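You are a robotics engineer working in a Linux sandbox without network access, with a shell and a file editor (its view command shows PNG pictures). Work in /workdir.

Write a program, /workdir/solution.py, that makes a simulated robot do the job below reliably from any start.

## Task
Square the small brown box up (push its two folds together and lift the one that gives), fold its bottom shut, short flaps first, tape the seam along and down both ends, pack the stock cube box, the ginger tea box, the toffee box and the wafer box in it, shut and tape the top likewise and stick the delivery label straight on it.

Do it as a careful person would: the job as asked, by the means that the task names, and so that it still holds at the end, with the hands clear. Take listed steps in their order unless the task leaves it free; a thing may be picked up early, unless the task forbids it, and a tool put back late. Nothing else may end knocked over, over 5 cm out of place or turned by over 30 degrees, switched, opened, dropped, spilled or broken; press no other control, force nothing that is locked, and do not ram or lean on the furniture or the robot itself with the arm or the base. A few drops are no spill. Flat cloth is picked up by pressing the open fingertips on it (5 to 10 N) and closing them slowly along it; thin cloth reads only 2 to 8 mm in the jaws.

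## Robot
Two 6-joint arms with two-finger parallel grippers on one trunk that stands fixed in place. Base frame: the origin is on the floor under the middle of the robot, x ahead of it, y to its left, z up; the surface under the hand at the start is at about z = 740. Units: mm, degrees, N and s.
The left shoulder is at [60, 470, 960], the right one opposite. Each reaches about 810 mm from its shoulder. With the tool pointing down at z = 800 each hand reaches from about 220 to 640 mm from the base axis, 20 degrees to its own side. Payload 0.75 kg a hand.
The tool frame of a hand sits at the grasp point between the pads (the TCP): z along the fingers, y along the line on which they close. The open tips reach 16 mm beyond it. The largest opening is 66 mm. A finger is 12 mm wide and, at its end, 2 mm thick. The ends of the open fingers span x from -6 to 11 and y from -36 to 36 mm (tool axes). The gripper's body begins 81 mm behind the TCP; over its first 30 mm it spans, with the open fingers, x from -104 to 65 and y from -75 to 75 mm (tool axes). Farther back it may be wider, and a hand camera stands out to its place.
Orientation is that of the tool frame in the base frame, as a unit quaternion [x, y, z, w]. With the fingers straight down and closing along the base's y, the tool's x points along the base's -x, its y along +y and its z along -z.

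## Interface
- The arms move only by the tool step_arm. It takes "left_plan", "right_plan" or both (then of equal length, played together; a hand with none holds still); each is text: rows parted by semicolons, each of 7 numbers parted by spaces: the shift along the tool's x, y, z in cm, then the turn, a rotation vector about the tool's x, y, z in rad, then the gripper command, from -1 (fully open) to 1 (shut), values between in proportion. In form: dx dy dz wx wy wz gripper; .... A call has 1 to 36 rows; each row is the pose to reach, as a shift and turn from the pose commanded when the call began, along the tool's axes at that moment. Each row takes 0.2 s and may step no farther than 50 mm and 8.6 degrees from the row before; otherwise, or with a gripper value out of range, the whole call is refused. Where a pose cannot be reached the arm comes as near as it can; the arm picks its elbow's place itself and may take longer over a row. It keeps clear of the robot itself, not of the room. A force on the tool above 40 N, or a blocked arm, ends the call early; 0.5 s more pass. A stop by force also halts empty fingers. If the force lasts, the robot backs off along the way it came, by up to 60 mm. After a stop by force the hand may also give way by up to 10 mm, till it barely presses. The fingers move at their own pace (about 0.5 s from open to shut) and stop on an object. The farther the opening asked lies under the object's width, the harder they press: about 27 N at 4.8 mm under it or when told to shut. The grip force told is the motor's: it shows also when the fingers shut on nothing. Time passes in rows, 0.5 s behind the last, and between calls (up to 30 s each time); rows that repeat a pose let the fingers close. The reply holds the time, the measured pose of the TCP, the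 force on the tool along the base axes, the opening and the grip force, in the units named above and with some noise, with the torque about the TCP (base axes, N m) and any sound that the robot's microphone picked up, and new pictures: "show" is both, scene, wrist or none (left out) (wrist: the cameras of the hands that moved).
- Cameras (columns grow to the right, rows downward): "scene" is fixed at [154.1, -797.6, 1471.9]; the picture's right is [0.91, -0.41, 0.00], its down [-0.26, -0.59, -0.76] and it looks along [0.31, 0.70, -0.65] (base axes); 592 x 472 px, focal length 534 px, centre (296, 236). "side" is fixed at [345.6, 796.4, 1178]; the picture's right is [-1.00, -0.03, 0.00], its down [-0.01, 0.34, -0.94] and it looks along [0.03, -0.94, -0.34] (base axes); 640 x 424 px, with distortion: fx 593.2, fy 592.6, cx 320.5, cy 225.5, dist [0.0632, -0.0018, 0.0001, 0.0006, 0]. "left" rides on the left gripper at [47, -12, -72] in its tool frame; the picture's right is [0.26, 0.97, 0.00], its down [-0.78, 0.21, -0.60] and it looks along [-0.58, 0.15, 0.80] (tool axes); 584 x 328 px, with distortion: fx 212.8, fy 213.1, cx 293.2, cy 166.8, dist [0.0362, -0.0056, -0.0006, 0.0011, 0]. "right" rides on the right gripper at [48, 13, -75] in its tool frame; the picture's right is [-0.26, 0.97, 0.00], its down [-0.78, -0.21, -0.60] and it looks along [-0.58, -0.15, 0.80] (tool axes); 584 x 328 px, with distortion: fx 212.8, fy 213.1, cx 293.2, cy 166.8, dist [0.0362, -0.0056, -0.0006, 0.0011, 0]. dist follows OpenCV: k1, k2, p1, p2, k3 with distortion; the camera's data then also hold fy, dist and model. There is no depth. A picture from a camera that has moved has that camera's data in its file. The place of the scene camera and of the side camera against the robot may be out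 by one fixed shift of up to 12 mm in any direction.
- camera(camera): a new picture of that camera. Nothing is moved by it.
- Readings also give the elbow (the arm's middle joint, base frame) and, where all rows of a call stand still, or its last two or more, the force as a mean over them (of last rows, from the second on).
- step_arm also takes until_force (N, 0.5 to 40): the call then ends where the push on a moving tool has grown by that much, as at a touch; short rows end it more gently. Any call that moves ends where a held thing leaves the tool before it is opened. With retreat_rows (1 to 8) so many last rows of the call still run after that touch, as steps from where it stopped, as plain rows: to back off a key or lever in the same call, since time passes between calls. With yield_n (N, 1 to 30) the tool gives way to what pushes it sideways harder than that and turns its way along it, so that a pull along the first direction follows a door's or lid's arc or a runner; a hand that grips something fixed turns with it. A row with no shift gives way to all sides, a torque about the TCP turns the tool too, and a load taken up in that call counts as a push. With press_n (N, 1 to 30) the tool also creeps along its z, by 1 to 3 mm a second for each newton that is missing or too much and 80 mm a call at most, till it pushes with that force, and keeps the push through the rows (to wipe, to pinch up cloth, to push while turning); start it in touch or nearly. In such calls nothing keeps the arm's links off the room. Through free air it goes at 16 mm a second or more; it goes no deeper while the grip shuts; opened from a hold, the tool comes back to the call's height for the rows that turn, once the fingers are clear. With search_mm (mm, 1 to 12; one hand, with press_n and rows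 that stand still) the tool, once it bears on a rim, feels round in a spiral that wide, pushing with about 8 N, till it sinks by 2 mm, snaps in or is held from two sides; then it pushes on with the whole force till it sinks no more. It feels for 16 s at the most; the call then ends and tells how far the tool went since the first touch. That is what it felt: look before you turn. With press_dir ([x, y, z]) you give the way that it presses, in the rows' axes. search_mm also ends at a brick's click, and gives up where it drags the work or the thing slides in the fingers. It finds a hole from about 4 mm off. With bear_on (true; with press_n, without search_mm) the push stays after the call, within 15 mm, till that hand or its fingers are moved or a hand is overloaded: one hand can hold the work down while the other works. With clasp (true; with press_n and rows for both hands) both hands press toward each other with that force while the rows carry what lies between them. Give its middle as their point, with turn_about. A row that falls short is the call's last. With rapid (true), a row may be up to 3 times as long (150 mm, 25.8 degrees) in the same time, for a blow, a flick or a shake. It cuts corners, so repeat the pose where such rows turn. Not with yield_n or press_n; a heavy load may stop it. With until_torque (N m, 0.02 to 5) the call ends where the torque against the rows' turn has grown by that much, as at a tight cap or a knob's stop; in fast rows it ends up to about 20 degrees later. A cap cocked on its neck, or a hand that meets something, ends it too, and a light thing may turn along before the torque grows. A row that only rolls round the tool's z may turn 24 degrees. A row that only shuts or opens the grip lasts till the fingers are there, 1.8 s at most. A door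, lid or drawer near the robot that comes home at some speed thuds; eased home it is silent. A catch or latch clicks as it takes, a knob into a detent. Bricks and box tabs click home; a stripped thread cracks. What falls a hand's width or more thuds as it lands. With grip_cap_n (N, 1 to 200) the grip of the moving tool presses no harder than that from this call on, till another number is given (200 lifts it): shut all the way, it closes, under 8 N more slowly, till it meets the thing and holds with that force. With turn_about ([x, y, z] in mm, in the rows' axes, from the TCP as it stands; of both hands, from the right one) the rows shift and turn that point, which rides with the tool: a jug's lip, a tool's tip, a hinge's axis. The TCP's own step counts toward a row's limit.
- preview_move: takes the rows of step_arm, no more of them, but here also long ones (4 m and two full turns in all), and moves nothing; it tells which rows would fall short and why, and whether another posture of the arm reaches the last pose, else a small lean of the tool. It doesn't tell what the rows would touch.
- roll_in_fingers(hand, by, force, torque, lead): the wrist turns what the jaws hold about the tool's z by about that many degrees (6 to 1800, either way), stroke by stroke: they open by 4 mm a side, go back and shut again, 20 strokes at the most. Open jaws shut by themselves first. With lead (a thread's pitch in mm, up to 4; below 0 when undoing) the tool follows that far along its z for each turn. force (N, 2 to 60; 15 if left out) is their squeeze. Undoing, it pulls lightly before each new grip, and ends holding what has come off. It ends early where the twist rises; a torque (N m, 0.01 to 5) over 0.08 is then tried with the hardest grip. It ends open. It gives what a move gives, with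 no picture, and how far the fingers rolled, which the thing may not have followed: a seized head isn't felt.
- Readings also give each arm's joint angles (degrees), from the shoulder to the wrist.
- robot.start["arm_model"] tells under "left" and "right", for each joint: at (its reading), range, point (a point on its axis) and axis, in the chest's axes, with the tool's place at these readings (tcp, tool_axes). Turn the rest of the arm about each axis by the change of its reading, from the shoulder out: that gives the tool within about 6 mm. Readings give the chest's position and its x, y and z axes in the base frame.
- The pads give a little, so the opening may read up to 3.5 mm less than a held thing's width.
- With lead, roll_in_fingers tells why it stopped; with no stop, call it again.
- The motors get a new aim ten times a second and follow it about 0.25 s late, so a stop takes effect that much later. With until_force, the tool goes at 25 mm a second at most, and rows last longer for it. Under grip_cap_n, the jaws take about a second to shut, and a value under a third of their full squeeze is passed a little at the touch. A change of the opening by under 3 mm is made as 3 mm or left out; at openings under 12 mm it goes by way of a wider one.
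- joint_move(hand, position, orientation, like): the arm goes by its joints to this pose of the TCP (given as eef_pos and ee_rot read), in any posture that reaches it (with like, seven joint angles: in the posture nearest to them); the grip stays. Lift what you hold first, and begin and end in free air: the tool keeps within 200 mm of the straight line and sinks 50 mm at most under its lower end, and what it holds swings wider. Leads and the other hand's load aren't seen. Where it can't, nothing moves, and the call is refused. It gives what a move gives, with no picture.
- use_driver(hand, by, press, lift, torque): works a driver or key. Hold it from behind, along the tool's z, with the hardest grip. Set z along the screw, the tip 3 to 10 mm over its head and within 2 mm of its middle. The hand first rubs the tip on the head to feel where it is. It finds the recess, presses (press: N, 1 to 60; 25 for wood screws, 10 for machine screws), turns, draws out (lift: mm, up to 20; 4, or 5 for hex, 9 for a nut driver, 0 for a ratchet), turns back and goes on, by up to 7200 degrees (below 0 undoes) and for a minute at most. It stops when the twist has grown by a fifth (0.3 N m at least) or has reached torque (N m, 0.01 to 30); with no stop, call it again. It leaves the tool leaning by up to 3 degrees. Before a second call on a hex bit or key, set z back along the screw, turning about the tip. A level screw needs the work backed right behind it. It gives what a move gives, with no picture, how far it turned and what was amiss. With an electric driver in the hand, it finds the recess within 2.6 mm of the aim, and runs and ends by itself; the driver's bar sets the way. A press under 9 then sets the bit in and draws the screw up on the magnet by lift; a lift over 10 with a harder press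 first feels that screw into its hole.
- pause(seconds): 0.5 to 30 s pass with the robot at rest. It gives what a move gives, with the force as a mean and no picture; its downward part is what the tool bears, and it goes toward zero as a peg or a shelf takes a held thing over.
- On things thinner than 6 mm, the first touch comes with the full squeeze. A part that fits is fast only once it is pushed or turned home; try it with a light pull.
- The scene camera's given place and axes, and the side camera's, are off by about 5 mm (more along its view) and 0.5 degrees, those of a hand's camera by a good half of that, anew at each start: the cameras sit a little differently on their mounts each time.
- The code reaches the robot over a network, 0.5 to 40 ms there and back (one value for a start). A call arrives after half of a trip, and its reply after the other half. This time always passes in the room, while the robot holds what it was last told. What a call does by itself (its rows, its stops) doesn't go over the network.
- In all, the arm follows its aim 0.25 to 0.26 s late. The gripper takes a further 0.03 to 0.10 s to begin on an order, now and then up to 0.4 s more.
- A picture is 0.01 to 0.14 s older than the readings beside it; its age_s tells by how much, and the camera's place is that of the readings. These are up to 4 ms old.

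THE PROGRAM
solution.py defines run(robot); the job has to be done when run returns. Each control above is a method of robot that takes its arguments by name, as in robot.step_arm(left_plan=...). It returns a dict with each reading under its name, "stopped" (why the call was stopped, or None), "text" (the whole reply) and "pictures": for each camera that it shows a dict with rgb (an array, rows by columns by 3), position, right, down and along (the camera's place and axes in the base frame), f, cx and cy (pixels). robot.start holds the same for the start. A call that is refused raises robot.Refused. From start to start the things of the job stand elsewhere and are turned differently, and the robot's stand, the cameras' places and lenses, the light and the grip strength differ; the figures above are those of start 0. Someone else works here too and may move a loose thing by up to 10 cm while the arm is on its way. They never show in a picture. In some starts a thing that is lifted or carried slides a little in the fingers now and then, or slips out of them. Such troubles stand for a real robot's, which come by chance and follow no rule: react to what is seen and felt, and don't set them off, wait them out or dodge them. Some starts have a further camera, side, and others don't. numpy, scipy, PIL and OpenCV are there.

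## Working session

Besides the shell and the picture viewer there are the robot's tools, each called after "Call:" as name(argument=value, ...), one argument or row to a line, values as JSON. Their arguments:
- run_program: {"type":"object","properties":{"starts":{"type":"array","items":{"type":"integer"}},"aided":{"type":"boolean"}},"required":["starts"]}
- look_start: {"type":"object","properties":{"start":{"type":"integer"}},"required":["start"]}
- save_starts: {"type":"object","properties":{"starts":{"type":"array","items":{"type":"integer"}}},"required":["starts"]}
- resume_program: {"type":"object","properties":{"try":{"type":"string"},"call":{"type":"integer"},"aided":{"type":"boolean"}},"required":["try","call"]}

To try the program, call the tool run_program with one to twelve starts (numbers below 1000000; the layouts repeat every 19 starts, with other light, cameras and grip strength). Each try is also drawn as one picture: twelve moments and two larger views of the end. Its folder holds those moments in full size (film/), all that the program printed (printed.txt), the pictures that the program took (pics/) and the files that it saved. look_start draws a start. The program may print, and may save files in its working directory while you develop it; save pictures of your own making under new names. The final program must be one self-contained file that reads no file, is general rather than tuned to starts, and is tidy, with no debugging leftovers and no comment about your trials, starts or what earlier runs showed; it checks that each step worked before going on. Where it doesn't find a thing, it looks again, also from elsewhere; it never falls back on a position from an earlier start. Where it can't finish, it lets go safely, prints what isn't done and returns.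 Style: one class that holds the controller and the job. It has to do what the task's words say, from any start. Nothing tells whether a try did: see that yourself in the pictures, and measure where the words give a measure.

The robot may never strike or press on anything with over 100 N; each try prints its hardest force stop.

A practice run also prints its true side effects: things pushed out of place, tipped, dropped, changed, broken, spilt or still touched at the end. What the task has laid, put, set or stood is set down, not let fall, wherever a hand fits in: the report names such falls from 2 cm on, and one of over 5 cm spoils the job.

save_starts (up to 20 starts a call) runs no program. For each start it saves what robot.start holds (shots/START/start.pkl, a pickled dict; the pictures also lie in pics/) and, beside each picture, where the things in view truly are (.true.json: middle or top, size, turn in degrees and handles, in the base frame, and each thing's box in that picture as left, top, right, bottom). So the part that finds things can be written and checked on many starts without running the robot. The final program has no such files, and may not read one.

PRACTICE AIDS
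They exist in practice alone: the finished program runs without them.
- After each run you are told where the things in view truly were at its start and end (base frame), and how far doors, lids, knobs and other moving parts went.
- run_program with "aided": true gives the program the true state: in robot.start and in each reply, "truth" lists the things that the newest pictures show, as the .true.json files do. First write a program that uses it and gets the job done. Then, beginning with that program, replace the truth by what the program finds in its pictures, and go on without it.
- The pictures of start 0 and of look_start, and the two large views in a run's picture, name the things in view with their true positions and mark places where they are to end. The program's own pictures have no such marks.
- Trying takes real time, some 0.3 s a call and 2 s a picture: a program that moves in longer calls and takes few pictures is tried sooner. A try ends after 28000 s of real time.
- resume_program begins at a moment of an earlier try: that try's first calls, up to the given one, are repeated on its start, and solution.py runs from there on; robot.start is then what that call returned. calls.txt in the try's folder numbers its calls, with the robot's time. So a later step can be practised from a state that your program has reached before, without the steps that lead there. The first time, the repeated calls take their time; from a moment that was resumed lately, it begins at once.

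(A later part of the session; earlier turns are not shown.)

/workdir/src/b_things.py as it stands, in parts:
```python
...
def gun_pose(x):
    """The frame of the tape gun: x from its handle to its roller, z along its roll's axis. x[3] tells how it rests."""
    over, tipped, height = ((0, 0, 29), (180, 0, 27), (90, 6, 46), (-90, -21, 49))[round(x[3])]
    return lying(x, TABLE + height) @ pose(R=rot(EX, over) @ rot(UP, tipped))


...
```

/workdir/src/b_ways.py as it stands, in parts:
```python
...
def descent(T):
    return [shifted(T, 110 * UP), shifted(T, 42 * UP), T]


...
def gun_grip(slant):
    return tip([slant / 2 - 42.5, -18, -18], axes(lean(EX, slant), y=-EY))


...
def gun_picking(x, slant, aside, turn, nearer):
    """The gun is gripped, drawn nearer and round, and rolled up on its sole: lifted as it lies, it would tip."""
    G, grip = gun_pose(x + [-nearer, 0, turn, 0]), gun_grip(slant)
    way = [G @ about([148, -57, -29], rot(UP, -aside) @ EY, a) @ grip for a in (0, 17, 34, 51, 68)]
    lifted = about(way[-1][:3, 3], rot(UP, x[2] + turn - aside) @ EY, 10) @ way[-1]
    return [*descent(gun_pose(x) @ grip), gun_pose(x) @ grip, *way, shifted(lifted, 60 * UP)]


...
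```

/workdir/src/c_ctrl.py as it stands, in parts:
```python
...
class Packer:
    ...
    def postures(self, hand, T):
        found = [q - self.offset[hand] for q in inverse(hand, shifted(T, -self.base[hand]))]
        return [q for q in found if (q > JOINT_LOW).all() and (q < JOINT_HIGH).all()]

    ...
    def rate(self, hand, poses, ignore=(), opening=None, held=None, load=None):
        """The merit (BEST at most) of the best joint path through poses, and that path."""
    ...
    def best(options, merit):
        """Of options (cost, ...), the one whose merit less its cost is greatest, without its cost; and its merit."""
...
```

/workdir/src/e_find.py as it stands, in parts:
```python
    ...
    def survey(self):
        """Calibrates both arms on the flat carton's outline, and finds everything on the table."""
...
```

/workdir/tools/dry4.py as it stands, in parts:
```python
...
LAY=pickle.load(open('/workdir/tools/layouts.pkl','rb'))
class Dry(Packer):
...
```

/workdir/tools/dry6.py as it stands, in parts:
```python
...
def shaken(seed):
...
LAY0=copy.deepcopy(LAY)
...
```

```bash
cd /workdir && cat src/c_ctrl.py
```

```text
# ------------------------------------------------------------------ the controller and the job
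# A way is a list of tool poses, and a script gives one for each option (cost, ...). A way's merit grows with what the
# joints have to spare and with the room round the arm.

BEST, GOOD, WORST = 27, 8, -25
PACKING_GRIPS = [(pitch / 4 - 2, pitch, 0, side) for pitch in (8, 15) for side in (1, -1)]
SHIFTING_GRIPS = [(abs(pitch) / 8 + abs(roll) / 1.5, pitch, roll, side) for pitch in (0, 12, -12, 24, -24, 36)
                  for roll in (0, 9, -9, 17, -17, 23, -23, 28, -28) for side in (1, -1)]
LEVEL_GRIPS = [grip for grip in SHIFTING_GRIPS if abs(grip[2]) < 12]


def least(merits):
    """The least of some merits; once one is hopeless, the rest are not worked out."""
    found = BEST
    for merit in merits:
        found = min(found, merit)
        if found < WORST:
            break
    return found


def crossing(a, b):
    """The corners of a joint path from a to b. Where the wrist comes straight, no other joint moves."""
    if a[4] * b[4] >= 0:
        return [a, b]
    straight = a + (b - a) * a[4] / (a[4] - b[4])
    return [a, *[straight + np.sign(a[4]) * bend * np.eye(6)[4] for bend in (.16, .035, -.095, -.16)], b]


class Packer:
    """The two arms, what is known of the table, and the job."""

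    def __init__(self, robot):
        self.robot = robot
        self.reading = robot.start
        self.random = np.random.default_rng(0)
        # Calibration: joint offsets, shift of the arm's base, pose of the camera on the hand.
        self.offset = {h: np.zeros(6) for h in SIDE}
        self.base = {h: np.zeros(3) for h in SIDE}
        self.mount = dict(MOUNT)
        self.cast = {}
        self.dazzled = {h for h in SIDE if np.percentile(robot.start['pictures'][h]['rgb'], 65) > 230}
        # Control: wanted joint readings, their last direction, a correction, and the pose last commanded.
        self.wanted = {h: self.joints(h) for h in SIDE}
        self.way = {h: np.zeros(6) for h in SIDE}
        self.trim = {h: np.zeros(6) for h in SIDE}
        self.load = {h: np.zeros(4) for h in SIDE}
        self.command = {h: forward(h, q - lag(h, q, 0, self.load[h])) for h, q in self.wanted.items()}
        self.opening = {h: OPEN for h in SIDE}
        self.adrift = set()
        # The room: each thing's numbers and blocks, balls round what each hand holds, and the hands that are at work.
        self.known = {}
        self.stance = 'flat'
        self.table = None
        self.solids = {'stand': [block(pose(), [-200, -800, 700], [STAND, 800, 836])],
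                       'shoulders': [block(pose(p), [-90, -90, -150], [ahead, 90, top])
                                     for p in SHOULDER.values() for ahead, top in ((80, 50), (108, -70))]}
        self.held = {h: np.zeros((0, 4)) for h in SIDE}
        self.holding = {}
        self.busy = set()
        self.heard = ''
        # The job: the places of box, gun and label, how gun and label are held, what is packed and what has fallen.
        self.bench = self.filling = self.gun_home = self.laid = self.grip = self.pinch = None
        self.seat = np.zeros(5)
        self.packed, self.dropped = {}, {}
        self.setbacks = 0

    # -------------------------------------------------------------- where the arms are

    def joints(self, hand):
        return np.radians(np.delete(self.reading[hand + '_joint angles'], 2))

    def tool(self, hand, q):
        return shifted(forward(hand, q + self.offset[hand]), self.base[hand])

    def at(self, hand):
        return self.tool(hand, self.joints(hand))

    def aim(self, hand):
        return self.tool(hand, self.wanted[hand])

    def pressing(self, hand, direction):
        """How far a hand is held back from its aim: about 2 mm for each newton."""
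        return (self.aim(hand) - self.at(hand))[:3, 3] @ direction

    def postures(self, hand, T):
        found = [q - self.offset[hand] for q in inverse(hand, shifted(T, -self.base[hand]))]
        return [q for q in found if (q > JOINT_LOW).all() and (q < JOINT_HIGH).all()]

    def balls(self, hand, path, opening=None, held=None):
        """Centres (postures x balls x 3) and radii of the balls round an arm, its hand and its load."""
        if opening is None:
            opening = self.reading[hand + '_width'] if hand in self.holding else self.opening[hand]
        points, _, R = chain(hand, np.atleast_2d(path) + self.offset[hand])
        points = points + self.base[hand]
        local = np.vstack([hand_balls(hand, opening), self.held[hand] if held is None else held])
        share = np.linspace(.15, 1, 6)[:, None]
        fore = points[:, 4:5] + share * (points[:, 2:3] - points[:, 4:5])
        centres = points[:, 5:6] + local[:, :3] @ R.transpose(0, 2, 1)
        return np.concatenate([centres, fore], 1), np.r_[local[:, 3], [36] * 6]

    def obstacles(self, ignore=()):
        return [solid for name in self.solids if name not in ignore for solid in self.solids[name]]

    def arm_gap(self, hand, path):
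        """For each posture, the distance to the other arm."""
        (centres, radii), (theirs, sizes) = self.balls(hand, path), self.balls(OTHER[hand], self.wanted[OTHER[hand]])
        square = (centres ** 2).sum(-1)[..., None] + (theirs[0] ** 2).sum(-1) - 2 * centres @ theirs[0].T
        return ((np.sqrt(np.maximum(square, 0)) - sizes).min(-1) - radii).min(1)

    def clearance(self, hand, path, ignore=(), opening=None, held=None):
        """For each posture, the least distance to the table, the things on it and the other arm."""
        centres, radii = self.balls(hand, path, opening, held)
        room = np.full(centres.shape[:2], 999.0) if 'table' in ignore else centres[..., 2] - TABLE
        for solid in self.obstacles(ignore):
            room = np.minimum(room, block_distance(centres, solid))
        room = (room - radii).min(1)
        return room if 'arm' in ignore else np.minimum(room, self.arm_gap(hand, path) - 15)

    # -------------------------------------------------------------- planning

    def follow(self, hand, q, poses, counts):
        """The joint path from q along straight lines through poses, or None if the arm cannot follow."""
        path, start = [q], self.tool(hand, q)
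        for T, count in zip(poses, counts):
            done, step = 0.0, 1 / count
            while done < 1 - 1e-9:
                found = self.postures(hand, between(start, T, min(1, done + step)))
                found = [f for f in found if np.abs(f - path[-1]).max() < .25]
                if found:
                    path.append(found[0])
                    done, step = done + step, min(2 * step, 1 / count)
                elif step * count > .2:
                    step /= 2
                else:
                    return None
            start = T

    @staticmethod
    def counts(start, poses, mm, deg):
        steps = [apart(A, B) for A, B in zip([start] + poses, poses)]
        return [max(1, math.ceil(max(far / mm, turn / deg))) for far, turn in steps]

    def ways(self, hand, poses):
        """The joint paths, one for each posture of the wrist that can do it, through these poses."""
        counts = self.counts(poses[0], poses[1:], 30, 7)
        paths = [self.follow(hand, q, poses[1:], counts) for q in self.postures(hand, poses[0])]
        return [p for p in paths if p is not None]

    @staticmethod
    def ease(path):
        """Degrees to spare along a path: to the joint ends, a stretched elbow and a straight wrist."""
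        return math.degrees(min((path - JOINT_LOW).min(), (JOINT_HIGH - path).min(), path[:, 2].min() - .4,
                                np.abs(path[:, 4]).min() + .05))

    def rate(self, hand, poses, ignore=(), opening=None, held=None, load=None):
        """The merit (BEST at most) of the best joint path through poses, and that path."""
        best = (-999, None)
        for path in self.ways(hand, poses):
            spare = STRENGTH - burden(hand, path, self.load[hand] if load is None else load)[:, 1].max()
            ease = min(self.ease(path), 10 * spare)
            room = self.clearance(hand, path, (*ignore, 'arm'), opening, held).min()
            merit = min(ease, 15) + min(room, 12) + 4 * min(ease - 4, 0) + 4 * min(room - 1, 0)
            merit -= .3 * np.abs(path[0] - self.wanted[hand]).sum()
            best = max(best, (merit, path), key=lambda r: r[0])
        return best

    @staticmethod
    def best(options, merit):
        """Of options (cost, ...), the one whose merit less its cost is greatest, without its cost; and its merit."""
        score, found = -9999, (None, -999)
        for cost, *option in sorted(options, key=lambda o: o[0]):
            if score >= BEST - 2 - cost:
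                break
            value = merit(*option)
            if value - cost > score:
                score, found = value - cost, (option, value)
        return found

    def choose(self, hand, script, options, ignore=(), opening=None):
        """The poses that a script gives for the best of its options, and their merit."""
        option, merit = self.best(options, lambda *o: self.rate(hand, script(*o), ignore, opening)[0])
        return script(*option), merit

    def route(self, hand, start, goal):
        """Corners of a joint path between two postures that keeps clear of everything and spares load and shoulder.

        What the hand holds stays over the table.
        """
        ends, scale = np.array([start, goal]), np.array([500, 500, 400, 200, 250, 120])
        at_ends, margin = self.clearance(hand, ends), 22

        def length(a, b):
            return np.linalg.norm((a - b) * scale, axis=-1)

        def lever(path):
            return np.abs(np.cross(self.load[hand][:3], chain(hand, path)[2][:, 2])[:, 1]).max()

        def strain(path):
            return burden(hand, path, self.load[hand])[:, 1].max()

        def overhang(path):
            x, y, _ = chain(hand, path)[0][:, 5].T
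            return max(self.table[0] + 45 - x.min(), y.max() + 45 - self.table[1], 0) if hand in self.holding else 0

        def free(a, b):
            path = np.vstack([np.linspace(c, d, int(length(c, d) / 12) + 2)
                              for c, d in itertools.pairwise(crossing(a, b))])
            if lever(path) > max(lever(ends) + 1, 16) or strain(path) > max(strain(ends) + .05, STRENGTH - 1) \
                    or overhang(path) > overhang(ends) + 3 + 30 * (22 - margin):
                return False
            needed = np.minimum((at_ends - 2 + margin / 150 * length(path[:, None], ends)).min(1), margin)
            return (self.clearance(hand, path) >= needed).all()

        if free(start, goal):
            return [start, goal]
        trees = [[[start]], [[goal]]]
        for attempt in range(1600):
            mine, theirs, margin = trees[attempt % 2], trees[1 - attempt % 2], min(22, 28 - attempt / 70)
            branch = mine[self.random.integers(len(mine))]
            new = branch[-1] + self.random.uniform(0, .4) * (theirs[0][0] - branch[-1])
            new = new + (self.random.normal(size=6) - [0, 1, .5, 0, 0, 0]) * self.random.uniform(20, 110) / scale
            new = np.clip(new, np.maximum(JOINT_LOW, [-1, -.9, .5, -9, -9, -9]),
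                          np.minimum(JOINT_HIGH, [1.8, 9, 2.7, 9, 9, 9]))
            if abs(new[4]) < .2 or not free(branch[-1], new):
                continue
            mine.append(branch + [new])
            nearest = min(theirs, key=lambda b: length(b[-1], new) * self.random.uniform(.6, 1))
            if free(new, nearest[-1]):
                corners = (mine[-1] + nearest[::-1])[::1 - 2 * (attempt % 2)]
                short = [0]
                while short[-1] < len(corners) - 1:
                    short.append(next(k for k in range(len(corners) - 1, short[-1], -1)
                                      if k == short[-1] + 1 or free(corners[short[-1]], corners[k])))
                return [corners[k] for k in short]
        raise RuntimeError('the %s arm has no free way' % hand)

    # -------------------------------------------------------------- moving

    def call(self, control, **arguments):
        """Calls one of the robot's controls, and keeps its readings and what was heard."""
        reply = getattr(self.robot, control)(**arguments)
        if 'clock' in reply:
            self.reading = reply
        self.heard += ''.join(line for line in reply['text'].split('\n') if line.startswith('heard'))
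        return reply

    def play(self, paths, **options):
        """Plays joint paths of equal length, aiming past sag and friction, and tells whether the arms kept to them.

        After a mere jolt it goes on.
        """
        first = stops = 0
        while first < len(next(iter(paths.values()))):
            plans = {hand + '_plan': self.rows(hand, path[first:first + 36]) for hand, path in paths.items()}
            reply = self.call('step_arm', **plans, **options)
            if not reply['stopped'] and 'out of reach' not in reply['text']:
                first, paths = first + 36, {hand: self.as_gone(hand, path) for hand, path in paths.items()}
                continue
            jolt = re.search(r'row (\d+).*(held thing left|passed its limit)', reply['text'])
            first, stops = first + (int(jolt[1]) - 1 if jolt else 0), stops + 1
            harmless = jolt and stops < 3 and all(
                not self.lost(hand) and apart(self.at(hand), self.tool(hand, path[first]))[0] < 30
                for hand, path in paths.items())
            for hand in paths:
                q = self.wanted[hand] = self.joints(hand)
                self.command[hand] = forward(hand, q - .5 * lag(hand, q, 0, self.load[hand]))
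                self.way[hand], self.trim[hand] = np.zeros(6), np.zeros(6)
            for hand in SIDE:
                self.anchor(hand)
            if not reply['stopped']:
                return False
            if not harmless:
                raise RuntimeError('a move was %s' % reply['stopped'])
        return True

    def as_gone(self, hand, path):
        """A nearly straight wrist may bend the other way instead of rolling round. Then the path goes on that way."""
        rolled = (self.joints(hand) - self.wanted[hand]) * [0, 0, 0, 1, 0, 1]
        if abs(rolled[3]) > np.pi / 2:
            bent = np.array([*path, self.wanted[hand]]) * [1, 1, 1, 1, -1, 1]
            *path, self.wanted[hand] = bent + np.pi * np.sign(rolled)
        return path

    def anchor(self, hand):
        """Rows build on the last command, which a stop leaves in doubt: this sets it anew, if the robot allows it."""
        aim = self.wanted[hand] + self.trim[hand] - lag(hand, self.wanted[hand], self.way[hand], self.load[hand])
        T = forward(hand, aim)
        try:
            self.call('joint_move', hand=hand, like=np.insert(np.degrees(aim), 2, 0).tolist(),
                      position=T[:3, 3].tolist(), orientation=Rotation.from_matrix(T[:3, :3]).as_quat().tolist())
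            self.command[hand] = T
            self.adrift.discard(hand)
        except self.robot.Refused:
            self.adrift.add(hand)

    def rows(self, hand, path):
        """The plan for step_arm that takes an arm along a joint path."""
        origin, rows = inv(self.command[hand]), []
        for q in path:
            self.way[hand] = np.clip(self.way[hand] + np.degrees(q - self.wanted[hand]) / .1, -1, 1)
            self.wanted[hand] = q
            self.trim[hand] = self.trim[hand] * (self.trim[hand] * self.way[hand] > 0)
            aim = forward(hand, q + self.trim[hand] - lag(hand, q, self.way[hand], self.load[hand]))
            far, turn = apart(self.command[hand], aim)
            self.command[hand] = between(self.command[hand], aim, 1 / max(far / 49, turn / 8.4, 1))
            step = origin @ self.command[hand]
            gripper = 1 if hand in self.holding else 1 - 2 * self.opening[hand] / OPEN
            rows.append(' '.join('%.6f' % v for v in (*step[:3, 3] / 10, *rotvec(step[:3, :3]), gripper)))
        return ';'.join(rows)

    def move(self, targets, mm=24, deg=5, **options):
        """Moves hands along straight lines, each to a pose or through a list of poses, mm and deg a row."""
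        targets = {h: [T] if isinstance(T, np.ndarray) else list(T) for h, T in targets.items()}
        counts = np.max([self.counts(self.aim(h), T, mm, deg) for h, T in targets.items()], 0)
        paths = {h: [self.wanted[h]] for h in targets}
        for leg, count in enumerate(counts):
            for count in (count, 2 * count, 4 * count):
                legs = {h: self.follow(h, paths[h][-1], [T[leg]], [count]) for h, T in targets.items()}
                if any(p is None for p in legs.values()):
                    raise RuntimeError('a move is out of reach')
                if len({len(p) for p in legs.values()}) == 1:
                    break
            for hand, path in legs.items():
                paths[hand] += list(path[1:]) + [path[-1]] * (max(map(len, legs.values())) - len(path))
        if not self.play({h: p[1:] for h, p in paths.items()}, **options):
            raise RuntimeError('an arm could not follow')

    def travel(self, hand, goal, tries=3):
        """Takes an arm round whatever is in its way to a posture, more slowly if it carries something.

        With a load that would tip, the wrist changes sides where the forearm is level.
        """
        self.trim[hand], ends, path = np.zeros(6), [self.wanted[hand], goal], []
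        pace = .65 if hand in self.holding else 1
        if self.load[hand][:3].any() and ends[0][4] * goal[4] < 0:
            ends[1:1] = [np.r_[.3, -.35, 2.15, np.sign(q[3:5]) * [1.57, .2], .5 - 1.57 * np.sign(q[3])] for q in ends]
        stops = [q for a, b in zip(ends[::2], ends[1::2]) for q in self.route(hand, a, b)]
        for a, b in [leg for pair in itertools.pairwise(stops) for leg in itertools.pairwise(crossing(*pair))]:
            poses = [forward(hand, q) for q in np.linspace(a, b, 13)]
            far, turn = 12 * np.max([apart(*pair) for pair in itertools.pairwise(poses)], 0)
            count = math.ceil(max(far / 36, turn / 6.8, np.abs(a - b).max() / .2, .5) / pace)
            shares = (.3, *range(1, count), count - .3) if np.delete(a - b, 4).any() else ()
            path += [a + (b - a) * k / count for k in (*shares, count)]
        if not self.play({hand: path + [goal]}) or not np.allclose(self.wanted[hand], goal):
            if tries == 1:
                raise RuntimeError('the %s arm could not follow' % hand)
            self.travel(hand, goal, tries - 1)
        elif hand in self.adrift:
            self.anchor(hand)

    def go_to_any(self, hand, postures, plain=0):
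        """Travels to the nearest of some postures; plain is how much it counts that the forearm is not rolled."""
        self.travel(hand, min(postures, key=lambda q: np.abs(q - self.wanted[hand]).sum() + plain * abs(q[3])))

    def park(self, hand):
        rest = pose([300, 450 * SIDE[hand], 1090], rot(EY, -25) @ DOWN)
        rests = [rest @ pose(R=rot(UP, roll)) for roll in range(0, 360, 45)]
        self.go_to_any(hand, [q for T in rests for q in self.postures(hand, T)])

    def reach(self, hand, poses, ignore=()):
        """Travels to the first of some poses, in the posture from which the rest are best followed."""
        merit, path = self.rate(hand, poses, ignore)
        if merit < WORST:
            raise RuntimeError('the %s hand cannot get at its work' % hand)
        if OTHER[hand] not in self.busy and self.arm_gap(hand, path).min() < 50:
            self.park(OTHER[hand])
        self.travel(hand, path[0])

    def settle(self, *hands):
        """Makes up for what friction still holds the joints back."""
        for hand in hands:
            error = self.wanted[hand] - self.joints(hand)
            self.trim[hand] = self.trim[hand] + np.where(error * self.way[hand] > 0, error, 0)
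        self.play({h: [self.wanted[h]] for h in hands})

    def bear(self, hand, force):
        """Lowers a hand till it bears down with this force, and gives how far. The arm is stiffer close in."""
        step = max(1.2, (np.linalg.norm((self.aim(hand)[:3, 3] - SHOULDER[hand])[:2]) / 300) ** 2)
        for count in range(1, 16):
            self.move({hand: shifted(self.aim(hand), -step * UP)})
            if self.reading[hand + '_contact_force'][2] > force:
                return count * step
        raise RuntimeError('the %s hand finds nothing to bear on' % hand)

    def jaws(self, hand, opening, rows=2, **options):
        """Opens or shuts a hand where it is, and gives the opening that it comes to."""
        self.opening[hand] = opening
        self.play({hand: [self.wanted[hand]] * rows}, **options)
        return self.reading[hand + '_width']
```

```bash
cd /workdir && grep -E "^(261|263|26[4-9]|27[0-9]|28[0-9]|30[0-9]|31[0-9]|34[0-9]|35[01]|38[0-4]) " runs/095_start222/log.txt | grep -o "^[0-9]* \|w[0-9.]* \?\(g[0-9]*\)\?" | tr '\n' ' ' | fold -w 200
```

```text
261  w w0.0  263  w w0.0  265  w0.0  267  w0.0  269  w66.0  270  w0.0  272  w66.0  273  w0.0  276  w0.0  278  w0.0  280  w0.0  282  w0.0  284  w0.0  285  w0.0  286  w0.0  287  w66.0  288  w66.0  289  
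w0.0  300  w0.0  301  w0.0  302  w0.0  303  w0.0  304  w0.0  306  w0.0  308  w0.0  310  w w0.0  312  w w0.0  313  w w0.0  314  w w0.0  316  w w0.0  317  w w66.0  318  w w0.0  341  w0.0  343  w0.0  345
  w w0.0  347  w w0.0  348  w w0.0  349  w w0.0  351  w w0.0  380  w w0.0  381  w w0.0  382  w w0.0  384  w w0.0  
```

```bash
cd /workdir && cat tools/dry6.py; cat tools/ed.py; grep ERR /tmp/dry6.txt | cut -c1-260; nproc
```

```text
# dry6.py first last | seeds...: the kinematic job on made-up layouts (known ones, shaken)
import sys
src=open('/workdir/tools/dry4.py').read().split("if __name__=='__main__':")[0];exec(src)
TAB=lambda st:{9:(250,490),0:(245,435),16:(300,335),18:(245,400),2:(215,395),6:(222,390),13:(210,340),15:(210,400)}.get(st,(210,440))
def shaken(seed):
    g=np.random.default_rng(seed);st=seed%19;old={n:np.r_[x,0] if n=='tape gun' else np.array(x,float) for n,x in LAY0[st].items()}
    for n in ['flat','feeder','tape gun',*GOODS]*1:
        others=[b for m,x in old.items() if m!=n for b in THINGS[m]['solids'](x)]
        room=lambda x:min(gap(b,others) for b in THINGS[n]['solids'](x))
        ext=lambda x:np.vstack([corners(b) for b in THINGS[n]['solids'](x)])
        A=np.array([LAY0[k][m][:3] for k in range(19) for m in (GOODS if n in GOODS else [n])])
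        for _ in range(200):
            x=old[n].copy();x[:3]+=g.uniform(-1,1,3)*([45,45,180] if n in GOODS else [35,35,20])
            x[:2]=np.clip(x[:2],A.min(0)[:2],A.max(0)[:2])
            if n not in GOODS:x[2]=np.clip(x[2],A[:,2].min()-2,A[:,2].max()+2)
            if room(x)>=min(room(old[n]),30) and ext(x)[:,0].min()>=min(ext(old[n])[:,0].min(),TAB(st)[0]) and ext(x)[:,1].max()<TAB(st)[1]:old[n]=x;break
    return {n:x[:3] if n=='tape gun' else x for n,x in old.items()}
LAY0=copy.deepcopy(LAY)
def two(seed):
    LAY[seed%19]=shaken(seed)
    try:return '%d/'%seed+one(seed%19)
    except Exception as e:return '%d/ ERR CRASH %s'%(seed,traceback.format_exc()[-400:].replace('\n',' '))
if __name__=='__main__':
    import multiprocessing as mp
    a=[int(v) for v in sys.argv[2:]]
    with mp.Pool(os.cpu_count()) as P:
        for r in P.imap(two,range(*a) if sys.argv[1]=='range' else a):print(r,flush=True)
def edit(path, pairs):
    s = open(path).read()
    for a, b in pairs:
        assert s.count(a) == 1, (path, a[:60], s.count(a))
        s = s.replace(a, b)
    open(path, 'w').write(s)
def between(path, first, last, new):
    s = open(path).read(); i = s.index(first); j = s.index(last, i) if last else len(s)
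    open(path, 'w').write(s[:i] + new + s[j:])
6/6 t98 n47 p9 cpu11 | bench [345 -130 -34]; drag 0 [70 0]->[415 -296 -126]; sto->[490 200]; tof->[490 320]; drag 130 [-49 49]->[394 -275 -144]; drag 0 [0 40]->[394 -235 -144]; drag 0 [0 40]->[394 -195 -144]; square:1715 l m-999; ERR square the box: the left h
13/13 t221 n80 p15 cpu9 | bench [355 -130 -34]; drag -130 [-49 49]->[384 -234 -87]; sto->[400 120]; plan:1408 r m-999; ERR shut and tape its bottom: the right hand cannot get at its work ['seal:2185', 'tape:2122', 'take_gun:2080']; order 
35/16 t95 n42 p8 cpu51 | bench [385 -130 -34]; fill [400 -235 6]; drag -130 [0 100]->[433 -175 -98]; waf->[383 240]; r sto[490 23 -214 0 12 -28 -1]; sto->False; sto->[383 0]; ERR square the box: there is no free spot for the stock cube box ['square:1712', 'lay
54/16 t230 n83 p15 cpu49 | bench [385 -130 -34]; fill [400 -235 6]; waf->[383 240]; slide-line_up; plan:1408 r m-999; ERR shut and tape its bottom: the right hand cannot get at its work ['seal:2185', 'tape:2122', 'take_gun:2080']; order 
73/16 t219 n73 p13 cpu44 | bench [385 -130 -34]; fill [400 -235 6]; slide-line_up; plan:1408 r m-999; ERR shut and tape its bottom: the right hand cannot get at its work ['seal:2185', 'tape:2122', 'take_gun:2080']; order 
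89/13 t242 n93 p17 cpu10 | bench [355 -130 -34]; drag -130 [0 70]->[401 -219 -96]; sto->[400 160]; tof->[310 200]; plan:1408 r m-999; ERR shut and tape its bottom: the right hand cannot get at its work ['seal:2185', 'tape:2122', 'take_gun:2080']; order 
92/16 t288 n110 p20 cpu52 | bench [385 -130 -34]; fill [400 -235 6]; r sto[573 -94 -98 0 0 23 -1]; sto->False; sto->[338 0]; sto->[383 200]; slide-line_up; plan:1408 r m-999; ERR shut and tape its bottom: the right hand cannot get at its work ['seal:2185', 'ta
2
```

```bash
cd /workdir && cat tools/dry4.py; cat mk.sh mk2.sh; cat exp/j2.py
```

```text
# dry4.py starts...: the whole job, kinematic only
import sys,os
os.environ['OMP_NUM_THREADS']=os.environ['OPENBLAS_NUM_THREADS']='1'
exec(open('/workdir/tools/ld.py').read())
LAY=pickle.load(open('/workdir/tools/layouts.pkl','rb'))
class Dry(Packer):
    def __init__(s,st):
        class R:
            class Refused(Exception):pass
            start=pickle.load(open('/workdir/shots/%d/start.pkl'%st,'rb'))
        Packer.__init__(s,R);s.st=st;s.out=[];s.n=0;s.pics=0
    def call(s,control,**a):
        r=dict(s.reading);r['text']='clock';r['stopped']=None;n=0;s.n+=1;s.heard='rip snap'
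        for h in SIDE:
            r[h+'_joint angles']=np.insert(np.degrees(s.wanted[h]),2,0)
            if h+'_plan' in a:
                f=sys._getframe(4);r[h+'_width']=s.opening[h] or (f.f_locals['width'] if f.f_code.co_name=='take' else r[h+'_width'] if h in s.holding else 2.4)
                A=np.array([[0]*7]+[[float(v) for v in x.split()] for x in a[h+'_plan'].split(';')]);n=len(A)
                Rr=Rotation.from_rotvec(A[:,3:6]);d=np.linalg.norm(np.diff(A[:,:3],axis=0),axis=1).max()*10;t=np.degrees((Rr[:-1].inv()*Rr[1:]).magnitude()).max()
                if d>50 or t>8.6: s.out.append('STEP %s %.0f %.1f %s'%(h,d,t,f.f_code.co_name))
        r['clock']+=.2*n+.3;s.reading=r;return r
    def play(s,paths,**o):
        for h,p in paths.items():
            if not len(p):continue
            if len(paths)==1:
                g=s.arm_gap(h,np.array(p)).min()
                if g<float(os.environ.get('G',-9)):s.out.append('ARMS %s %.0f'%(s.caller(),g))
            ig=('box','table','arm',sys._getframe(2).f_locals.get('name'),sys._getframe(3).f_locals.get('name'));c=s.clearance(h,np.array(p),ig,max(s.opening[h],s.reading[h+'_width']*(h in s.holding))).min()
            if c<0 and not s.caller().startswith('peel'):s.out.append('HIT %s %s %.0f'%(s.caller(),min((n for n in s.solids if n not in ig),key=lambda n:s.clearance(h,np.array(p),[m for m in s.solids if m!=n]+['table','arm']).min())[:6],c))
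        return Packer.play(s,paths,**o)
    def caller(s):
        f=sys._getframe(2)
        while f.f_code.co_name in('move','together','both','reach','travel','jaws','settle'):f=f.f_back
        return '%s:%d'%(f.f_code.co_name,f.f_lineno)
    def survey(s):
        for n,x in LAY[s.st].items(): s.note(n,np.r_[x,0] if n=='tape gun' else x)
        s.table={9:(250,490),0:(245,435),16:(300,335),18:(245,400),2:(215,395),6:(222,390),13:(210,340),15:(210,400)}.get(s.st,(210,440))
    def picture(s,h):
        s.pics+=1;return dict(hand=h,joints=s.joints(h))
    def spot(s,v,name,*a,**k):return [s.known[name]]
    def fit(s,views,name,*a):return s.known[name],True
    def taped(s,end,looks=3):
        try:Packer.taped(s,end)
        except KeyError:return sys._getframe(1).f_code.co_name!='turn_over'
    def sliding(s,*a):
        if len(a)==3 and sys._getframe(3).f_code.co_name!='fold_short_flaps':s.out.append('slide-'+sys._getframe(3).f_code.co_name)
        return Packer.sliding(s,*a)
    def log(s,*a):pass
    def in_box(s,n):return np.ones((9,3))
    def search(s,v,m,g,st):return g[0]
    def cover(s,*a):return 0
    def unmoved(s,*a):s.pics+=1;return True
    def see_gun(s,**k):s.pics+=1
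    def reach(s,hand,poses,ignore=(),*a):
        m,p=s.rate(hand,poses,ignore,*a)
        if m<float(os.environ.get('M',5)):s.out.append('%s %s m%.0f'%(s.caller(),hand[0],m)+('(e%.0f c%.0f)'%(s.ease(p),s.clearance(hand,p,(*ignore,'arm'),*a).min()) if p is not None else ''))
        Packer.reach(s,hand,poses,ignore,*a)
    def shift_goods(s,name,*a):
        ok=Packer.shift_goods(s,name,*a);sys._getframe(1).f_code.co_name!='next_goods' and s.out.append('%s->%s'%(name[:3],ok and fmt(s.known[name][:2])));return ok
    def take(s,h,name,*a):
        o=Packer.take(s,h,name,*a)
        if np.ndim(o[0]) or (o[:2]!=[15,76] if name=='tape gun' else o[1] or abs(o[0])>24):s.out.append('%s %s%s'%(h[0],name[:3],fmt(np.hstack(o))))
        return o
    def choose_places(s):
        p=Packer.choose_places(s)
        if np.abs(s.bench-BENCH).max():s.out.append('bench '+fmt(s.bench))
        if np.abs(s.filling-FILLING).max():s.out.append('fill '+fmt(s.filling))
    def choose_drag(s):
        a,p=Packer.choose_drag(s)
        if p.any():s.after=dragged(s.known['flat'],a,p);s.out.append('drag %d %s->%s'%(a,fmt(p[:2]),fmt(s.after)))
        return a,p
    def see(s,h,name,*a,**k):
        if name=='flat' and hasattr(s,'after'):s.note('flat',s.after)
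        return Packer.see(s,h,name,*a,**k)
    def pressing(s,*a):return 40 if sys._getframe(1).f_code.co_name=='shut' else 22
    def bear(s,h,f):s.move({h:shifted(s.aim(h),-10*UP)});return 10
    def travel(s,h,g):
        t=s.reading['clock'];c=time.process_time();Packer.travel(s,h,g)
        if s.load[h][:3].any() and os.environ.get('T'):s.out.append('gun %.0fs cpu%.1f'%(s.reading['clock']-t,time.process_time()-c))
if os.path.exists('/workdir/tools/dry_more.py'):exec(open('/workdir/tools/dry_more.py').read())
def one(st):
    b=Dry(st);t0=time.process_time()
    for k,(what,step) in enumerate(b.steps()):
        try: step()
        except RuntimeError as e:
            b.out.append('ERR %s: %s %s'%(what,e,['%s:%d'%(f.name,f.lineno) for f in traceback.extract_tb(sys.exc_info()[2])][1:4]));break
    if list(b.packed.values())!=list(GOODS):b.out.append('order '+''.join(n[0] for n in b.packed.values()))
    return '%d t%d n%d p%d cpu%d | '%(st,b.reading['clock'],b.n,b.pics,time.process_time()-t0)+'; '.join(dict.fromkeys(b.out))
if __name__=='__main__':
    import multiprocessing as mp
    with mp.Pool(os.cpu_count()) as P:
        for r in P.imap(one,[int(a) for a in sys.argv[1:]] or range(19)):print(r,flush=True)
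#!/bin/bash
cat "$@" > /workdir/solution.py && python3 -m py_compile /workdir/solution.py && rm -rf /workdir/__pycache__
#!/bin/bash
cd /workdir; ./mk.sh src/[a-y]_*.py dev/dev.py "$@"
def run(robot):
    Dev(robot).work()
```

```bash
cd /workdir && cat > tools/gunmap.py <<'E'
import sys
src=open('/workdir/tools/dry6.py').read().split("if __name__=='__main__':\n    import")[0];exec(src)
for k in range(19): print(k,fmt(LAY0[k]['tape gun']),end='; ')
print()
def pick(b,x):
    options=[(15-slant+abs(aside-76)/10-turn/8+nearer/15,slant,aside,turn,nearer) for slant in (15,11,7) for aside in (76,60) for turn in (0,-20,-40) for nearer in (0,50,100)]
    return b.best(options,lambda *o:b.rate('right',gun_picking(x,*o),('tape gun','table'),44)[0])
for seed in (13,89,54,73,92):
    LAY[seed%19]=shaken(seed);b=Dry(seed%19);b.survey();x=b.known['tape gun']
    print(seed,fmt(x),pick(b,x),b.rate('right',descent(gun_pose(x)@gun_grip(15)),('tape gun','table'),44)[0])
b=Dry(0);b.survey();b.solids={k:v for k,v in b.solids.items() if k in('stand','shoulders')}
for yaw in (-30,-15,0,15,30,45):
    print('yaw',yaw)
    for y in range(-720,-499,40):
        print(y,' '.join('%4d/%4d'%(pick(b,np.array([x,y,yaw,0.]))[1],b.rate('right',descent(gun_pose(np.array([x,y,yaw,0.]))@gun_grip(15)),('tape gun','table'),44)[0]) for x in range(320,641,40)))
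E
time python3 tools/gunmap.py
```

```text
0 [491 -566 17]; 1 [440 -515 27]; 2 [401 -591 5]; 3 [400 -500 5]; 4 [417 -492 0]; 5 [365 -542 0]; 6 [394 -576 27]; 7 [509 -475 21]; 8 [433 -515 -1]; 9 [566 -408 18]; 10 [423 -497 3]; 11 [346 -496 3]; 12 [403 -520 9]; 13 [417 -690 20]; 14 [414 -486 10]; 15 [414 -553 21]; 16 [575 -647 26]; 17 [491 -488 26]; 18 [457 -564 31]; 
13 [425 -690 33 0] ([15, 76, 0, 0], -999) 25.97550239944509
89 [395 -690 33 0] ([15, 76, 0, 0], -999) 25.9605863098841
54 [575 -649 33 0] ([15, 76, 0, 0], -999) 25.798213805829313
73 [575 -670 33 0] ([15, 76, 0, 0], -999) 25.775086770714964
92 [542 -682 31 0] ([15, 76, 0, 0], -999) 25.821432990251115
yaw -30
-720    6/ -21   20/  25   19/  19   14/  14 -999/-999 -999/-999 -999/-999 -999/-999 -999/   1
-680   11/ -24   19/  19    6/   6 -999/-999 -999/-999 -999/  -4 -999/   7 -999/  14 -999/  16
-640  -27/ -46 -999/-999 -999/-999 -999/  -2 -999/  14 -999/  16 -999/  18 -999/  20 -999/  21
-600 -999/-999 -338/   1 -999/  16 -999/  19 -999/  22 -999/  24 -999/  25 -999/  25 -999/  25
-560 -999/-999 -345/  18 -999/  23 -999/  25 -999/  25 -999/  25 -999/  25 -999/  25 -999/  25
-520 -314/-102 -999/  20 -310/  24 -136/  25 -161/  25 -999/  25 -999/  25 -999/  25 -999/  25
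yaw -15
-720   13/ -21   21/  22   24/  25   16/  25   19/  25 -999/  25 -999/  24 -999/  21 -999/  18
-680  -38/ -22   10/  22   11/  25   10/  25   10/  25    8/  22    9/  19   -4/  16 -999/  12
-640    5/ -23   16/  22   19/  25   19/  24   19/  20   15/  16   11/  11    0/   0 -999/-999
-600  -33/ -59   18/  18   20/  20   16/  16    6/   6 -999/-999 -999/-999 -999/-999 -999/-999
-560 -100/-160   10/  10   -5/  -5 -999/-999 -999/-999 -999/-999 -999/-999 -999/  -4 -999/   0
-520 -999/-999 -999/-999 -232/   2 -999/  11 -999/  14 -999/  15 -999/  16 -999/  16 -999/  16
yaw 0
-720    2/ -21   -2/  22   14/  25    4/  25    4/  25    4/  25    3/  25 -999/  25 -999/  21
-680    1/ -21   13/  22   18/  25   18/  25   18/  25   18/  25   19/  25   16/  25 -999/  25
-640   14/ -21   19/  21   23/  25   21/  25   23/  25   24/  25   17/  25    2/  25 -999/  25
-600    2/ -22   21/  21   17/  25   20/  25   22/  25    4/  25   -4/  25 -999/  25 -999/  24
-560  -55/ -53   16/  19   18/  25   17/  25   16/  25   16/  25   13/  23   15/  21 -999/  20
-520  -97/-160   22/  15   23/  23   22/  23   20/  20   18/  18   17/  17   14/  16   14/  14
yaw 15
-720   -9/ -21   14/  25   17/  25   18/  25   15/  25   17/  25   18/  25    7/  25 -999/  17
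-680   12/ -21   19/  25   22/  25   19/  25   21/  25   23/  25   16/  25 -999/  25 -999/  22
-640   17/ -21   20/  25   17/  25   20/  25   24/  25    6/  25 -999/  25 -999/  25 -999/  25
-600    5/ -21   13/  25   17/  25   16/  25   15/  25   15/  25   15/  25   13/  25 -999/  25
-560   -1/ -21   20/  25   22/  25   21/  25   20/  25   19/  25   20/  25   20/  25   16/  25
-520  -38/ -46   23/  25   22/  25   20/  25   21/  25   23/  25   17/  25   10/  25    0/  25
yaw 30
-720 -999/  17 -999/  25 -999/  25 -999/  25 -999/  25 -999/  25 -999/  25 -999/  20 -999/-999
-680 -999/  14 -999/  25 -999/  25 -999/  25 -999/  25 -999/  25 -999/  25 -999/  25 -999/  16
-640   -2/  14   11/  25   15/  25   15/  25   12/  25   14/  25   14/  25    9/  25 -999/  21
-600    8/  14   17/  25   21/  25   20/  25   20/  25   18/  25   19/  25   19/  25   14/  24
-560    5/  14   23/  25   23/  25   21/  25   23/  25   25/  25   18/  25   10/  25   -4/  25
-520   -5/  14   18/  25   16/  25   14/  25   15/  25   15/  25    8/  25 -999/  25 -999/  25
yaw 45
-720 -999/  25 -999/  25 -999/  25 -999/  25 -999/  25 -999/  25 -999/  22 -999/   5 -999/-999
-680 -999/  25 -999/  25 -999/  25 -999/  25 -999/  25 -999/  25 -999/  25 -999/  19 -999/-999
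-640 -999/  25 -999/  25 -999/  25 -999/  25 -999/  25 -999/  25 -999/  25 -999/  24 -999/  14
-600   -8/  25   -4/  25  -10/  25  -30/  25 -999/  25 -999/  25 -999/  25 -999/  25 -999/  19
-560    5/  25   15/  25   15/  25   15/  25   16/  25   13/  25    2/  25 -999/  25 -999/  22
-520    3/  25   19/  25   20/  25   19/  25   17/  25   17/  25   15/  25   15/  25    0/  25
real	1m29.792s
user	1m7.257s
sys	0m0.171s
```

```bash
cd /workdir && grep -n "JOINT_LOW\|JOINT_HIGH" src/a_geom.py | head -3; cat > tools/gunmap2.py <<'E'
import sys
src=open('/workdir/tools/dry6.py').read().split("if __name__=='__main__':\n    import")[0];exec(src)
b=Dry(0);b.survey();b.solids={k:v for k,v in b.solids.items() if k in('stand','shoulders')}
for x in ([425,-690,33,0],[575,-649,33,0],[575,-647,26,0],[560,-640,15,0],[480,-560,-15,0]):
    x=np.array(x,float);print(x)
    for o in ((15,76,0,0),(15,76,-20,0),(15,76,-40,50)):
        w=gun_picking(x,*o)
        print(o)
        for T in w[2:]: print('   ',[fmt(np.degrees(q)) for q in b.postures('right',T)])
E
python3 tools/gunmap2.py | head -90
```

```text
133:JOINT_LOW = np.radians([-172, -100, 6, -172, -102, -175])
134:JOINT_HIGH = np.radians([172, 67, 172, 172, 122, 175])
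[ 425. -690.   33.    0.]
(15, 76, 0, 0)
    ['[-44 32 106 23 41 86]', '[-44 32 106 -157 -41 -94]']
    ['[-44 32 106 23 41 86]', '[-44 32 106 -157 -41 -94]']
    ['[-44 32 106 23 41 86]', '[-44 32 106 -157 -41 -94]']
    ['[-44 40 86 15 68 98]', '[-44 40 86 -165 -68 -82]']
    ['[-44 53 60 14 97 106]', '[-44 53 60 -166 -97 -74]']
    []
    []
    []
(15, 76, -20, 0)
    ['[-44 32 106 23 41 86]', '[-44 32 106 -157 -41 -94]']
    ['[-44 32 106 23 41 86]', '[-44 32 106 -157 -41 -94]']
    ['[-43 28 114 24 32 104]', '[-43 28 114 -156 -32 -76]']
    ['[-46 34 97 21 59 111]', '[-46 34 97 -159 -59 -69]']
    ['[-48 45 76 22 85 116]', '[-48 45 76 -158 -85 -64]']
    ['[-50 62 47 26 113 125]']
    []
    []
(15, 76, -40, 50)
    ['[-44 32 106 23 41 86]', '[-44 32 106 -157 -41 -94]']
    ['[-44 32 106 23 41 86]', '[-44 32 106 -157 -41 -94]']
    ['[-46 21 128 27 21 116]', '[-46 21 128 -153 -21 -64]']
    ['[-52 25 115 27 47 117]', '[-52 25 115 -153 -47 -63]']
    ['[-57 33 99 28 71 120]', '[-57 33 99 -152 -71 -60]']
    ['[-60 45 81 30 94 124]', '[-60 45 81 -150 -94 -56]']
    ['[-63 60 60 37 115 132]']
    []
[ 575. -649.   33.    0.]
(15, 76, 0, 0)
    ['[-29 46 77 17 51 108]', '[-29 46 77 -163 -51 -72]']
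    ['[-29 46 77 17 51 108]', '[-29 46 77 -163 -51 -72]']
    ['[-29 46 77 17 51 108]', '[-29 46 77 -163 -51 -72]']
    ['[-30 59 47 17 84 115]', '[-30 59 47 -163 -84 -65]']
    []
    []
    []
    []
(15, 76, -20, 0)
    ['[-29 46 77 17 51 108]', '[-29 46 77 -163 -51 -72]']
    ['[-29 46 77 17 51 108]', '[-29 46 77 -163 -51 -72]']
    ['[-27 42 86 15 41 130]', '[-27 42 86 -165 -41 -50]']
    ['[-31 50 66 21 69 130]', '[-31 50 66 -159 -69 -50]']
    []
    []
    []
    []
(15, 76, -40, 50)
    ['[-29 46 77 17 51 108]', '[-29 46 77 -163 -51 -72]']
    ['[-29 46 77 17 51 108]', '[-29 46 77 -163 -51 -72]']
    ['[-27 33 105 10 29 152]', '[-27 33 105 -170 -29 -28]']
    ['[-34 36 94 25 51 139]', '[-34 36 94 -155 -51 -41]']
    ['[-40 44 78 33 73 138]', '[-40 44 78 -147 -73 -42]']
    ['[-45 56 58 40 95 142]', '[-45 56 58 -140 -95 -38]']
    []
    []
[ 575. -647.   26.    0.]
(15, 76, 0, 0)
    ['[-28 45 81 17 47 115]', '[-28 45 81 -163 -47 -65]']
    ['[-28 45 81 17 47 115]', '[-28 45 81 -163 -47 -65]']
    ['[-28 45 81 17 47 115]', '[-28 45 81 -163 -47 -65]']
    ['[-31 55 55 19 78 120]', '[-31 55 55 -161 -78 -60]']
    []
    []
    []
    []
(15, 76, -20, 0)
    ['[-28 45 81 17 47 115]', '[-28 45 81 -163 -47 -65]']
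    ['[-28 45 81 17 47 115]', '[-28 45 81 -163 -47 -65]']
    ['[-26 40 89 13 38 139]', '[-26 40 89 -167 -38 -41]']
    ['[-31 47 72 22 64 135]', '[-31 47 72 -158 -64 -45]']
    ['[-35 60 46 29 91 139]', '[-35 60 46 -151 -91 -41]']
    []
    []
    []
(15, 76, -40, 50)
    ['[-28 45 81 17 47 115]', '[-28 45 81 -163 -47 -65]']
    ['[-28 45 81 17 47 115]', '[-28 45 81 -163 -47 -65]']
    ['[-25 32 107 6 27 164]']
    ['[-33 34 98 27 46 145]', '[-33 34 98 -153 -46 -35]']
    ['[-40 40 85 36 67 141]', '[-40 40 85 -144 -67 -39]']
    ['[-46 51 70 43 87 142]', '[-46 51 70 -137 -87 -38]']
    ['[-50 65 49 52 107 150]']
    ['[-50 64 44 62 116 160]']
[ 560. -640.   15.    0.]
(15, 76, 0, 0)
    ['[-27 40 91 16 39 127]', '[-27 40 91 -164 -39 -53]']
    ['[-27 40 91 16 39 127]', '[-27 40 91 -164 -39 -53]']
    ['[-27 40 91 16 39 127]', '[-27 40 91 -164 -39 -53]']
    ['[-31 47 72 21 67 127]', '[-31 47 72 -159 -67 -53]']
```

```bash
cd /workdir && grep -n "AT_HAND" src/*.py | head -3; cat > tools/gunmap3.py <<'E'
import sys
src=open('/workdir/tools/dry6.py').read().split("if __name__=='__main__':\n    import")[0];exec(src)
b=Dry(0);b.survey();b.solids={k:v for k,v in b.solids.items() if k in('stand','shoulders')}
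def pick(x):
    options=[(15-slant+abs(aside-76)/10+abs(turn)/8+nearer/15,slant,aside,turn,nearer) for slant in (15,) for aside in (76,60) for turn in (0,-20,-40,-60,20) for nearer in (0,50,100)]
    return b.best(options,lambda *o:b.rate('right',gun_picking(x,*o),('tape gun','table'),44)[0])
def row(a):
    yaw,y=a
    return '%3d %d '%a+' '.join('%4d(%3d,%3d)'%((r:=pick(np.array([x,y,yaw,0.])))[1],*r[0][2:]) for x in range(340,621,40))
import multiprocessing as mp
with mp.Pool(2) as P:
    for r in P.imap(row,[(yaw,y) for yaw in (-8,15,26,35,45) for y in (-720,-680,-640,-580,-520,-460,-400)]):print(r)
E
time python3 tools/gunmap3.py
```

```text
src/b_things.py:12:AT_HAND = np.array([410, -500, 10, 0.])
src/g_job.py:468:        hanging = [(abs(along - 70) / 5 + abs(slant) / 5 + abs(around) / 90, AT_HAND, along, slant, turn, around)
src/g_job.py:495:            (pull,), _ = self.best([(math.dist(x[:2] + pull[:2], AT_HAND[:2]) / 8, pull) for pull in pulls], merit)
 -8 -720  -20(-20,  0)   19(-20,  0)   20(-20,  0)   17(-20,  0)   19(-20, 50)   21(-20,100)   14(-20,100) -999(  0,  0)
 -8 -680  -15(-20,  0)   24(-20,  0)   24(-20, 50)   24(-20,100)   21(-20,100)    6(-20,100) -999(  0,  0) -999(  0,  0)
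 -8 -640  -18(-20,  0)   12(  0,  0)   18(-20, 50)   21(-20,100)   11(  0,100)    7(  0,100)    1(  0,100) -999(  0,  0)
 -8 -580  -29(  0,  0)   22(  0,  0)   21(  0,  0)   21(  0,  0)   18(  0,  0)   15(  0,  0)   12(  0, 50)    3(  0,100)
 -8 -520  -68(  0,  0)    7(  0,  0) -999(  0,  0) -999(  0,  0) -999(  0,  0) -999(  0,  0) -999(  0,  0) -999(  0,  0)
 -8 -460 -999(  0,  0) -999(  0,  0) -169(  0,100) -999(  0,  0) -999(  0,  0) -999(  0,  0) -999(  0,  0) -999(  0,  0)
 -8 -400 -264(  0, 50) -161(-40,  0) -999(  0,  0) -999(  0,  0) -999(  0,  0) -999(  0,  0) -999(  0,  0)   17(-60, 50)
 15 -720  -17(-40,  0)   16(-40,  0)   17(-40,  0)   18(-40,  0)   18(-40, 50)   18(-40,100)   15(-40,100) -999(  0,  0)
 15 -680  -12(-40,  0)   22(-40,  0)   23(-40,  0)   23(-40, 50)   22(-40,100)   19(-40,100)    6(-40,100) -999(  0,  0)
 15 -640  -12(-40,  0)   24(-40,  0)   23(-40, 50)   22(-40,100)   17(-40,100) -999(  0,  0) -999(  0,  0) -999(  0,  0)
 15 -580  -17(-20,  0)   20(-20,  0)   19(-20,  0)   18(-20,  0)   17(-20,  0)   17(-20, 50)   18(-20,100)   16(-20,100)
 15 -520    5(  0,  0)   20(-20,  0)   23(-20,  0)   23(-20, 50)   22(-20,100)   20(-20,100)   15(-20,100)    4(-20,100)
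 15 -460   -9(  0,  0)   21(  0,  0)   19(  0,  0)   16(  0,  0)   17(  0, 50)   18(  0,100)   15(  0,100)    0(  0,100)
 15 -400  -15(  0,  0)   16(  0,  0)   17(  0,  0)   18(  0,  0)   18(  0,  0)   19(  0, 50)   17(  0, 50)   19(  0,100)
 26 -720   -2(-60,  0)   21(-60,  0)   24(-60, 50)   24(-60,100)   16(-60,100) -999(  0,  0) -999(  0,  0) -999(  0,  0)
 26 -680   -3(-60,  0)    7(-40,  0)   12(-60, 50)   17(-60,100)    4(-40, 50)    5(-40,100)    1(-40,100) -999(  0,  0)
 26 -640  -17(-40,  0)   19(-40,  0)   19(-40,  0)   18(-40,  0)   18(-40,  0)   18(-40, 50)   18(-40,100)   14(-40,100)
 26 -580  -18(-20,  0)   21(-40,  0)   22(-40,  0)   24(-40, 50)   23(-40,100)   18(-40,100)    3(-40,100) -999(  0,  0)
 26 -520   -6(  0,  0)   20(-20,  0)   18(-20,  0)   17(-20,  0)   14(-20,  0)   15(-20, 50)   16(-20,100)    7(-20,100)
 26 -460   16(  0,  0)   19(-20,  0)   24(-20,  0)   23(-20,  0)   24(-20, 50)   18(-20,  0)   19(-20, 50)   19(-20,100)
 26 -400   19(  0,  0)   21(  0,  0)   22(  0, 50)   18(  0, 50)   19(  0,100)   16(  0,100)    0(  0,100) -999(  0,  0)
 35 -720  -12(-60,  0)   17(-60,  0)   17(-60,  0)   18(-60,  0)   18(-60, 50)   18(-60,100)   15(-60,100) -999(  0,  0)
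 35 -680   -7(-60,  0)   22(-60,  0)   23(-60,  0)   23(-60, 50)   23(-60,100)   19(-60,100)    6(-60,100) -999(  0,  0)
 35 -640   -7(-60,  0)   24(-60,  0)   23(-60, 50)   22(-60,100)   18(-60,100) -999(  0,  0) -999(  0,  0) -999(  0,  0)
 35 -580  -17(-40,  0)   20(-40,  0)   19(-40,  0)   18(-40,  0)   17(-40,  0)   18(-40, 50)   18(-40,100)   16(-40,100)
 35 -520    6(-20,  0)   20(-40,  0)   23(-40,  0)   23(-40, 50)   22(-40,100)   20(-40,100)   15(-40,100)    4(-40,100)
 35 -460    5(  0,  0)   21(-20,  0)   19(-20,  0)   16(-20,  0)   17(-20, 50)   18(-20,100)   15(-20,100)    0(-20,100)
 35 -400   18(  0,  0)   20(-20,  0)   24(-20,  0)   23(-20,  0)   24(-20, 50)   22(-20, 50)   22(-20,100)   19(-20,100)
 45 -720 -999(  0,  0) -999(  0,  0) -999(  0,  0) -999(  0,  0) -999(  0,  0) -999(  0,  0) -999(  0,  0) -999(  0,  0)
 45 -680  -24(-60,  0)   11(-60,  0)   11(-60,  0)    9(-60,  0)   10(-60, 50)   10(-60,100)    7(-60,100) -999(  0,  0)
 45 -640  -15(-60,  0)   19(-60,  0)   20(-60,  0)   19(-60,  0)   19(-60,  0)   19(-60, 50)   19(-60,100)   16(-60,100)
 45 -580  -17(-40,  0)   21(-60,  0)   19(-60,  0)   22(-60, 50)   23(-60,100)   15(-60,100) -999(  0,  0) -999(  0,  0)
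 45 -520   -4(-20,  0)   21(-40,  0)   19(-40,  0)   18(-40,  0)   15(-40,  0)   16(-40, 50)   17(-40,100)   13(-40,100)
 45 -460   15(-20,  0)   19(-40,  0)   24(-40,  0)   21(-40,  0)   22(-40, 50)   17(-40,  0)   17(-40, 50)   17(-40,100)
 45 -400   17(-20,  0)   21(-20,  0)   22(-20, 50)   19(-20, 50)   20(-20,100)   17(-20,100)    6(-20,100) -999(  0,  0)
real	0m35.979s
user	0m43.641s
sys	0m0.110s
```

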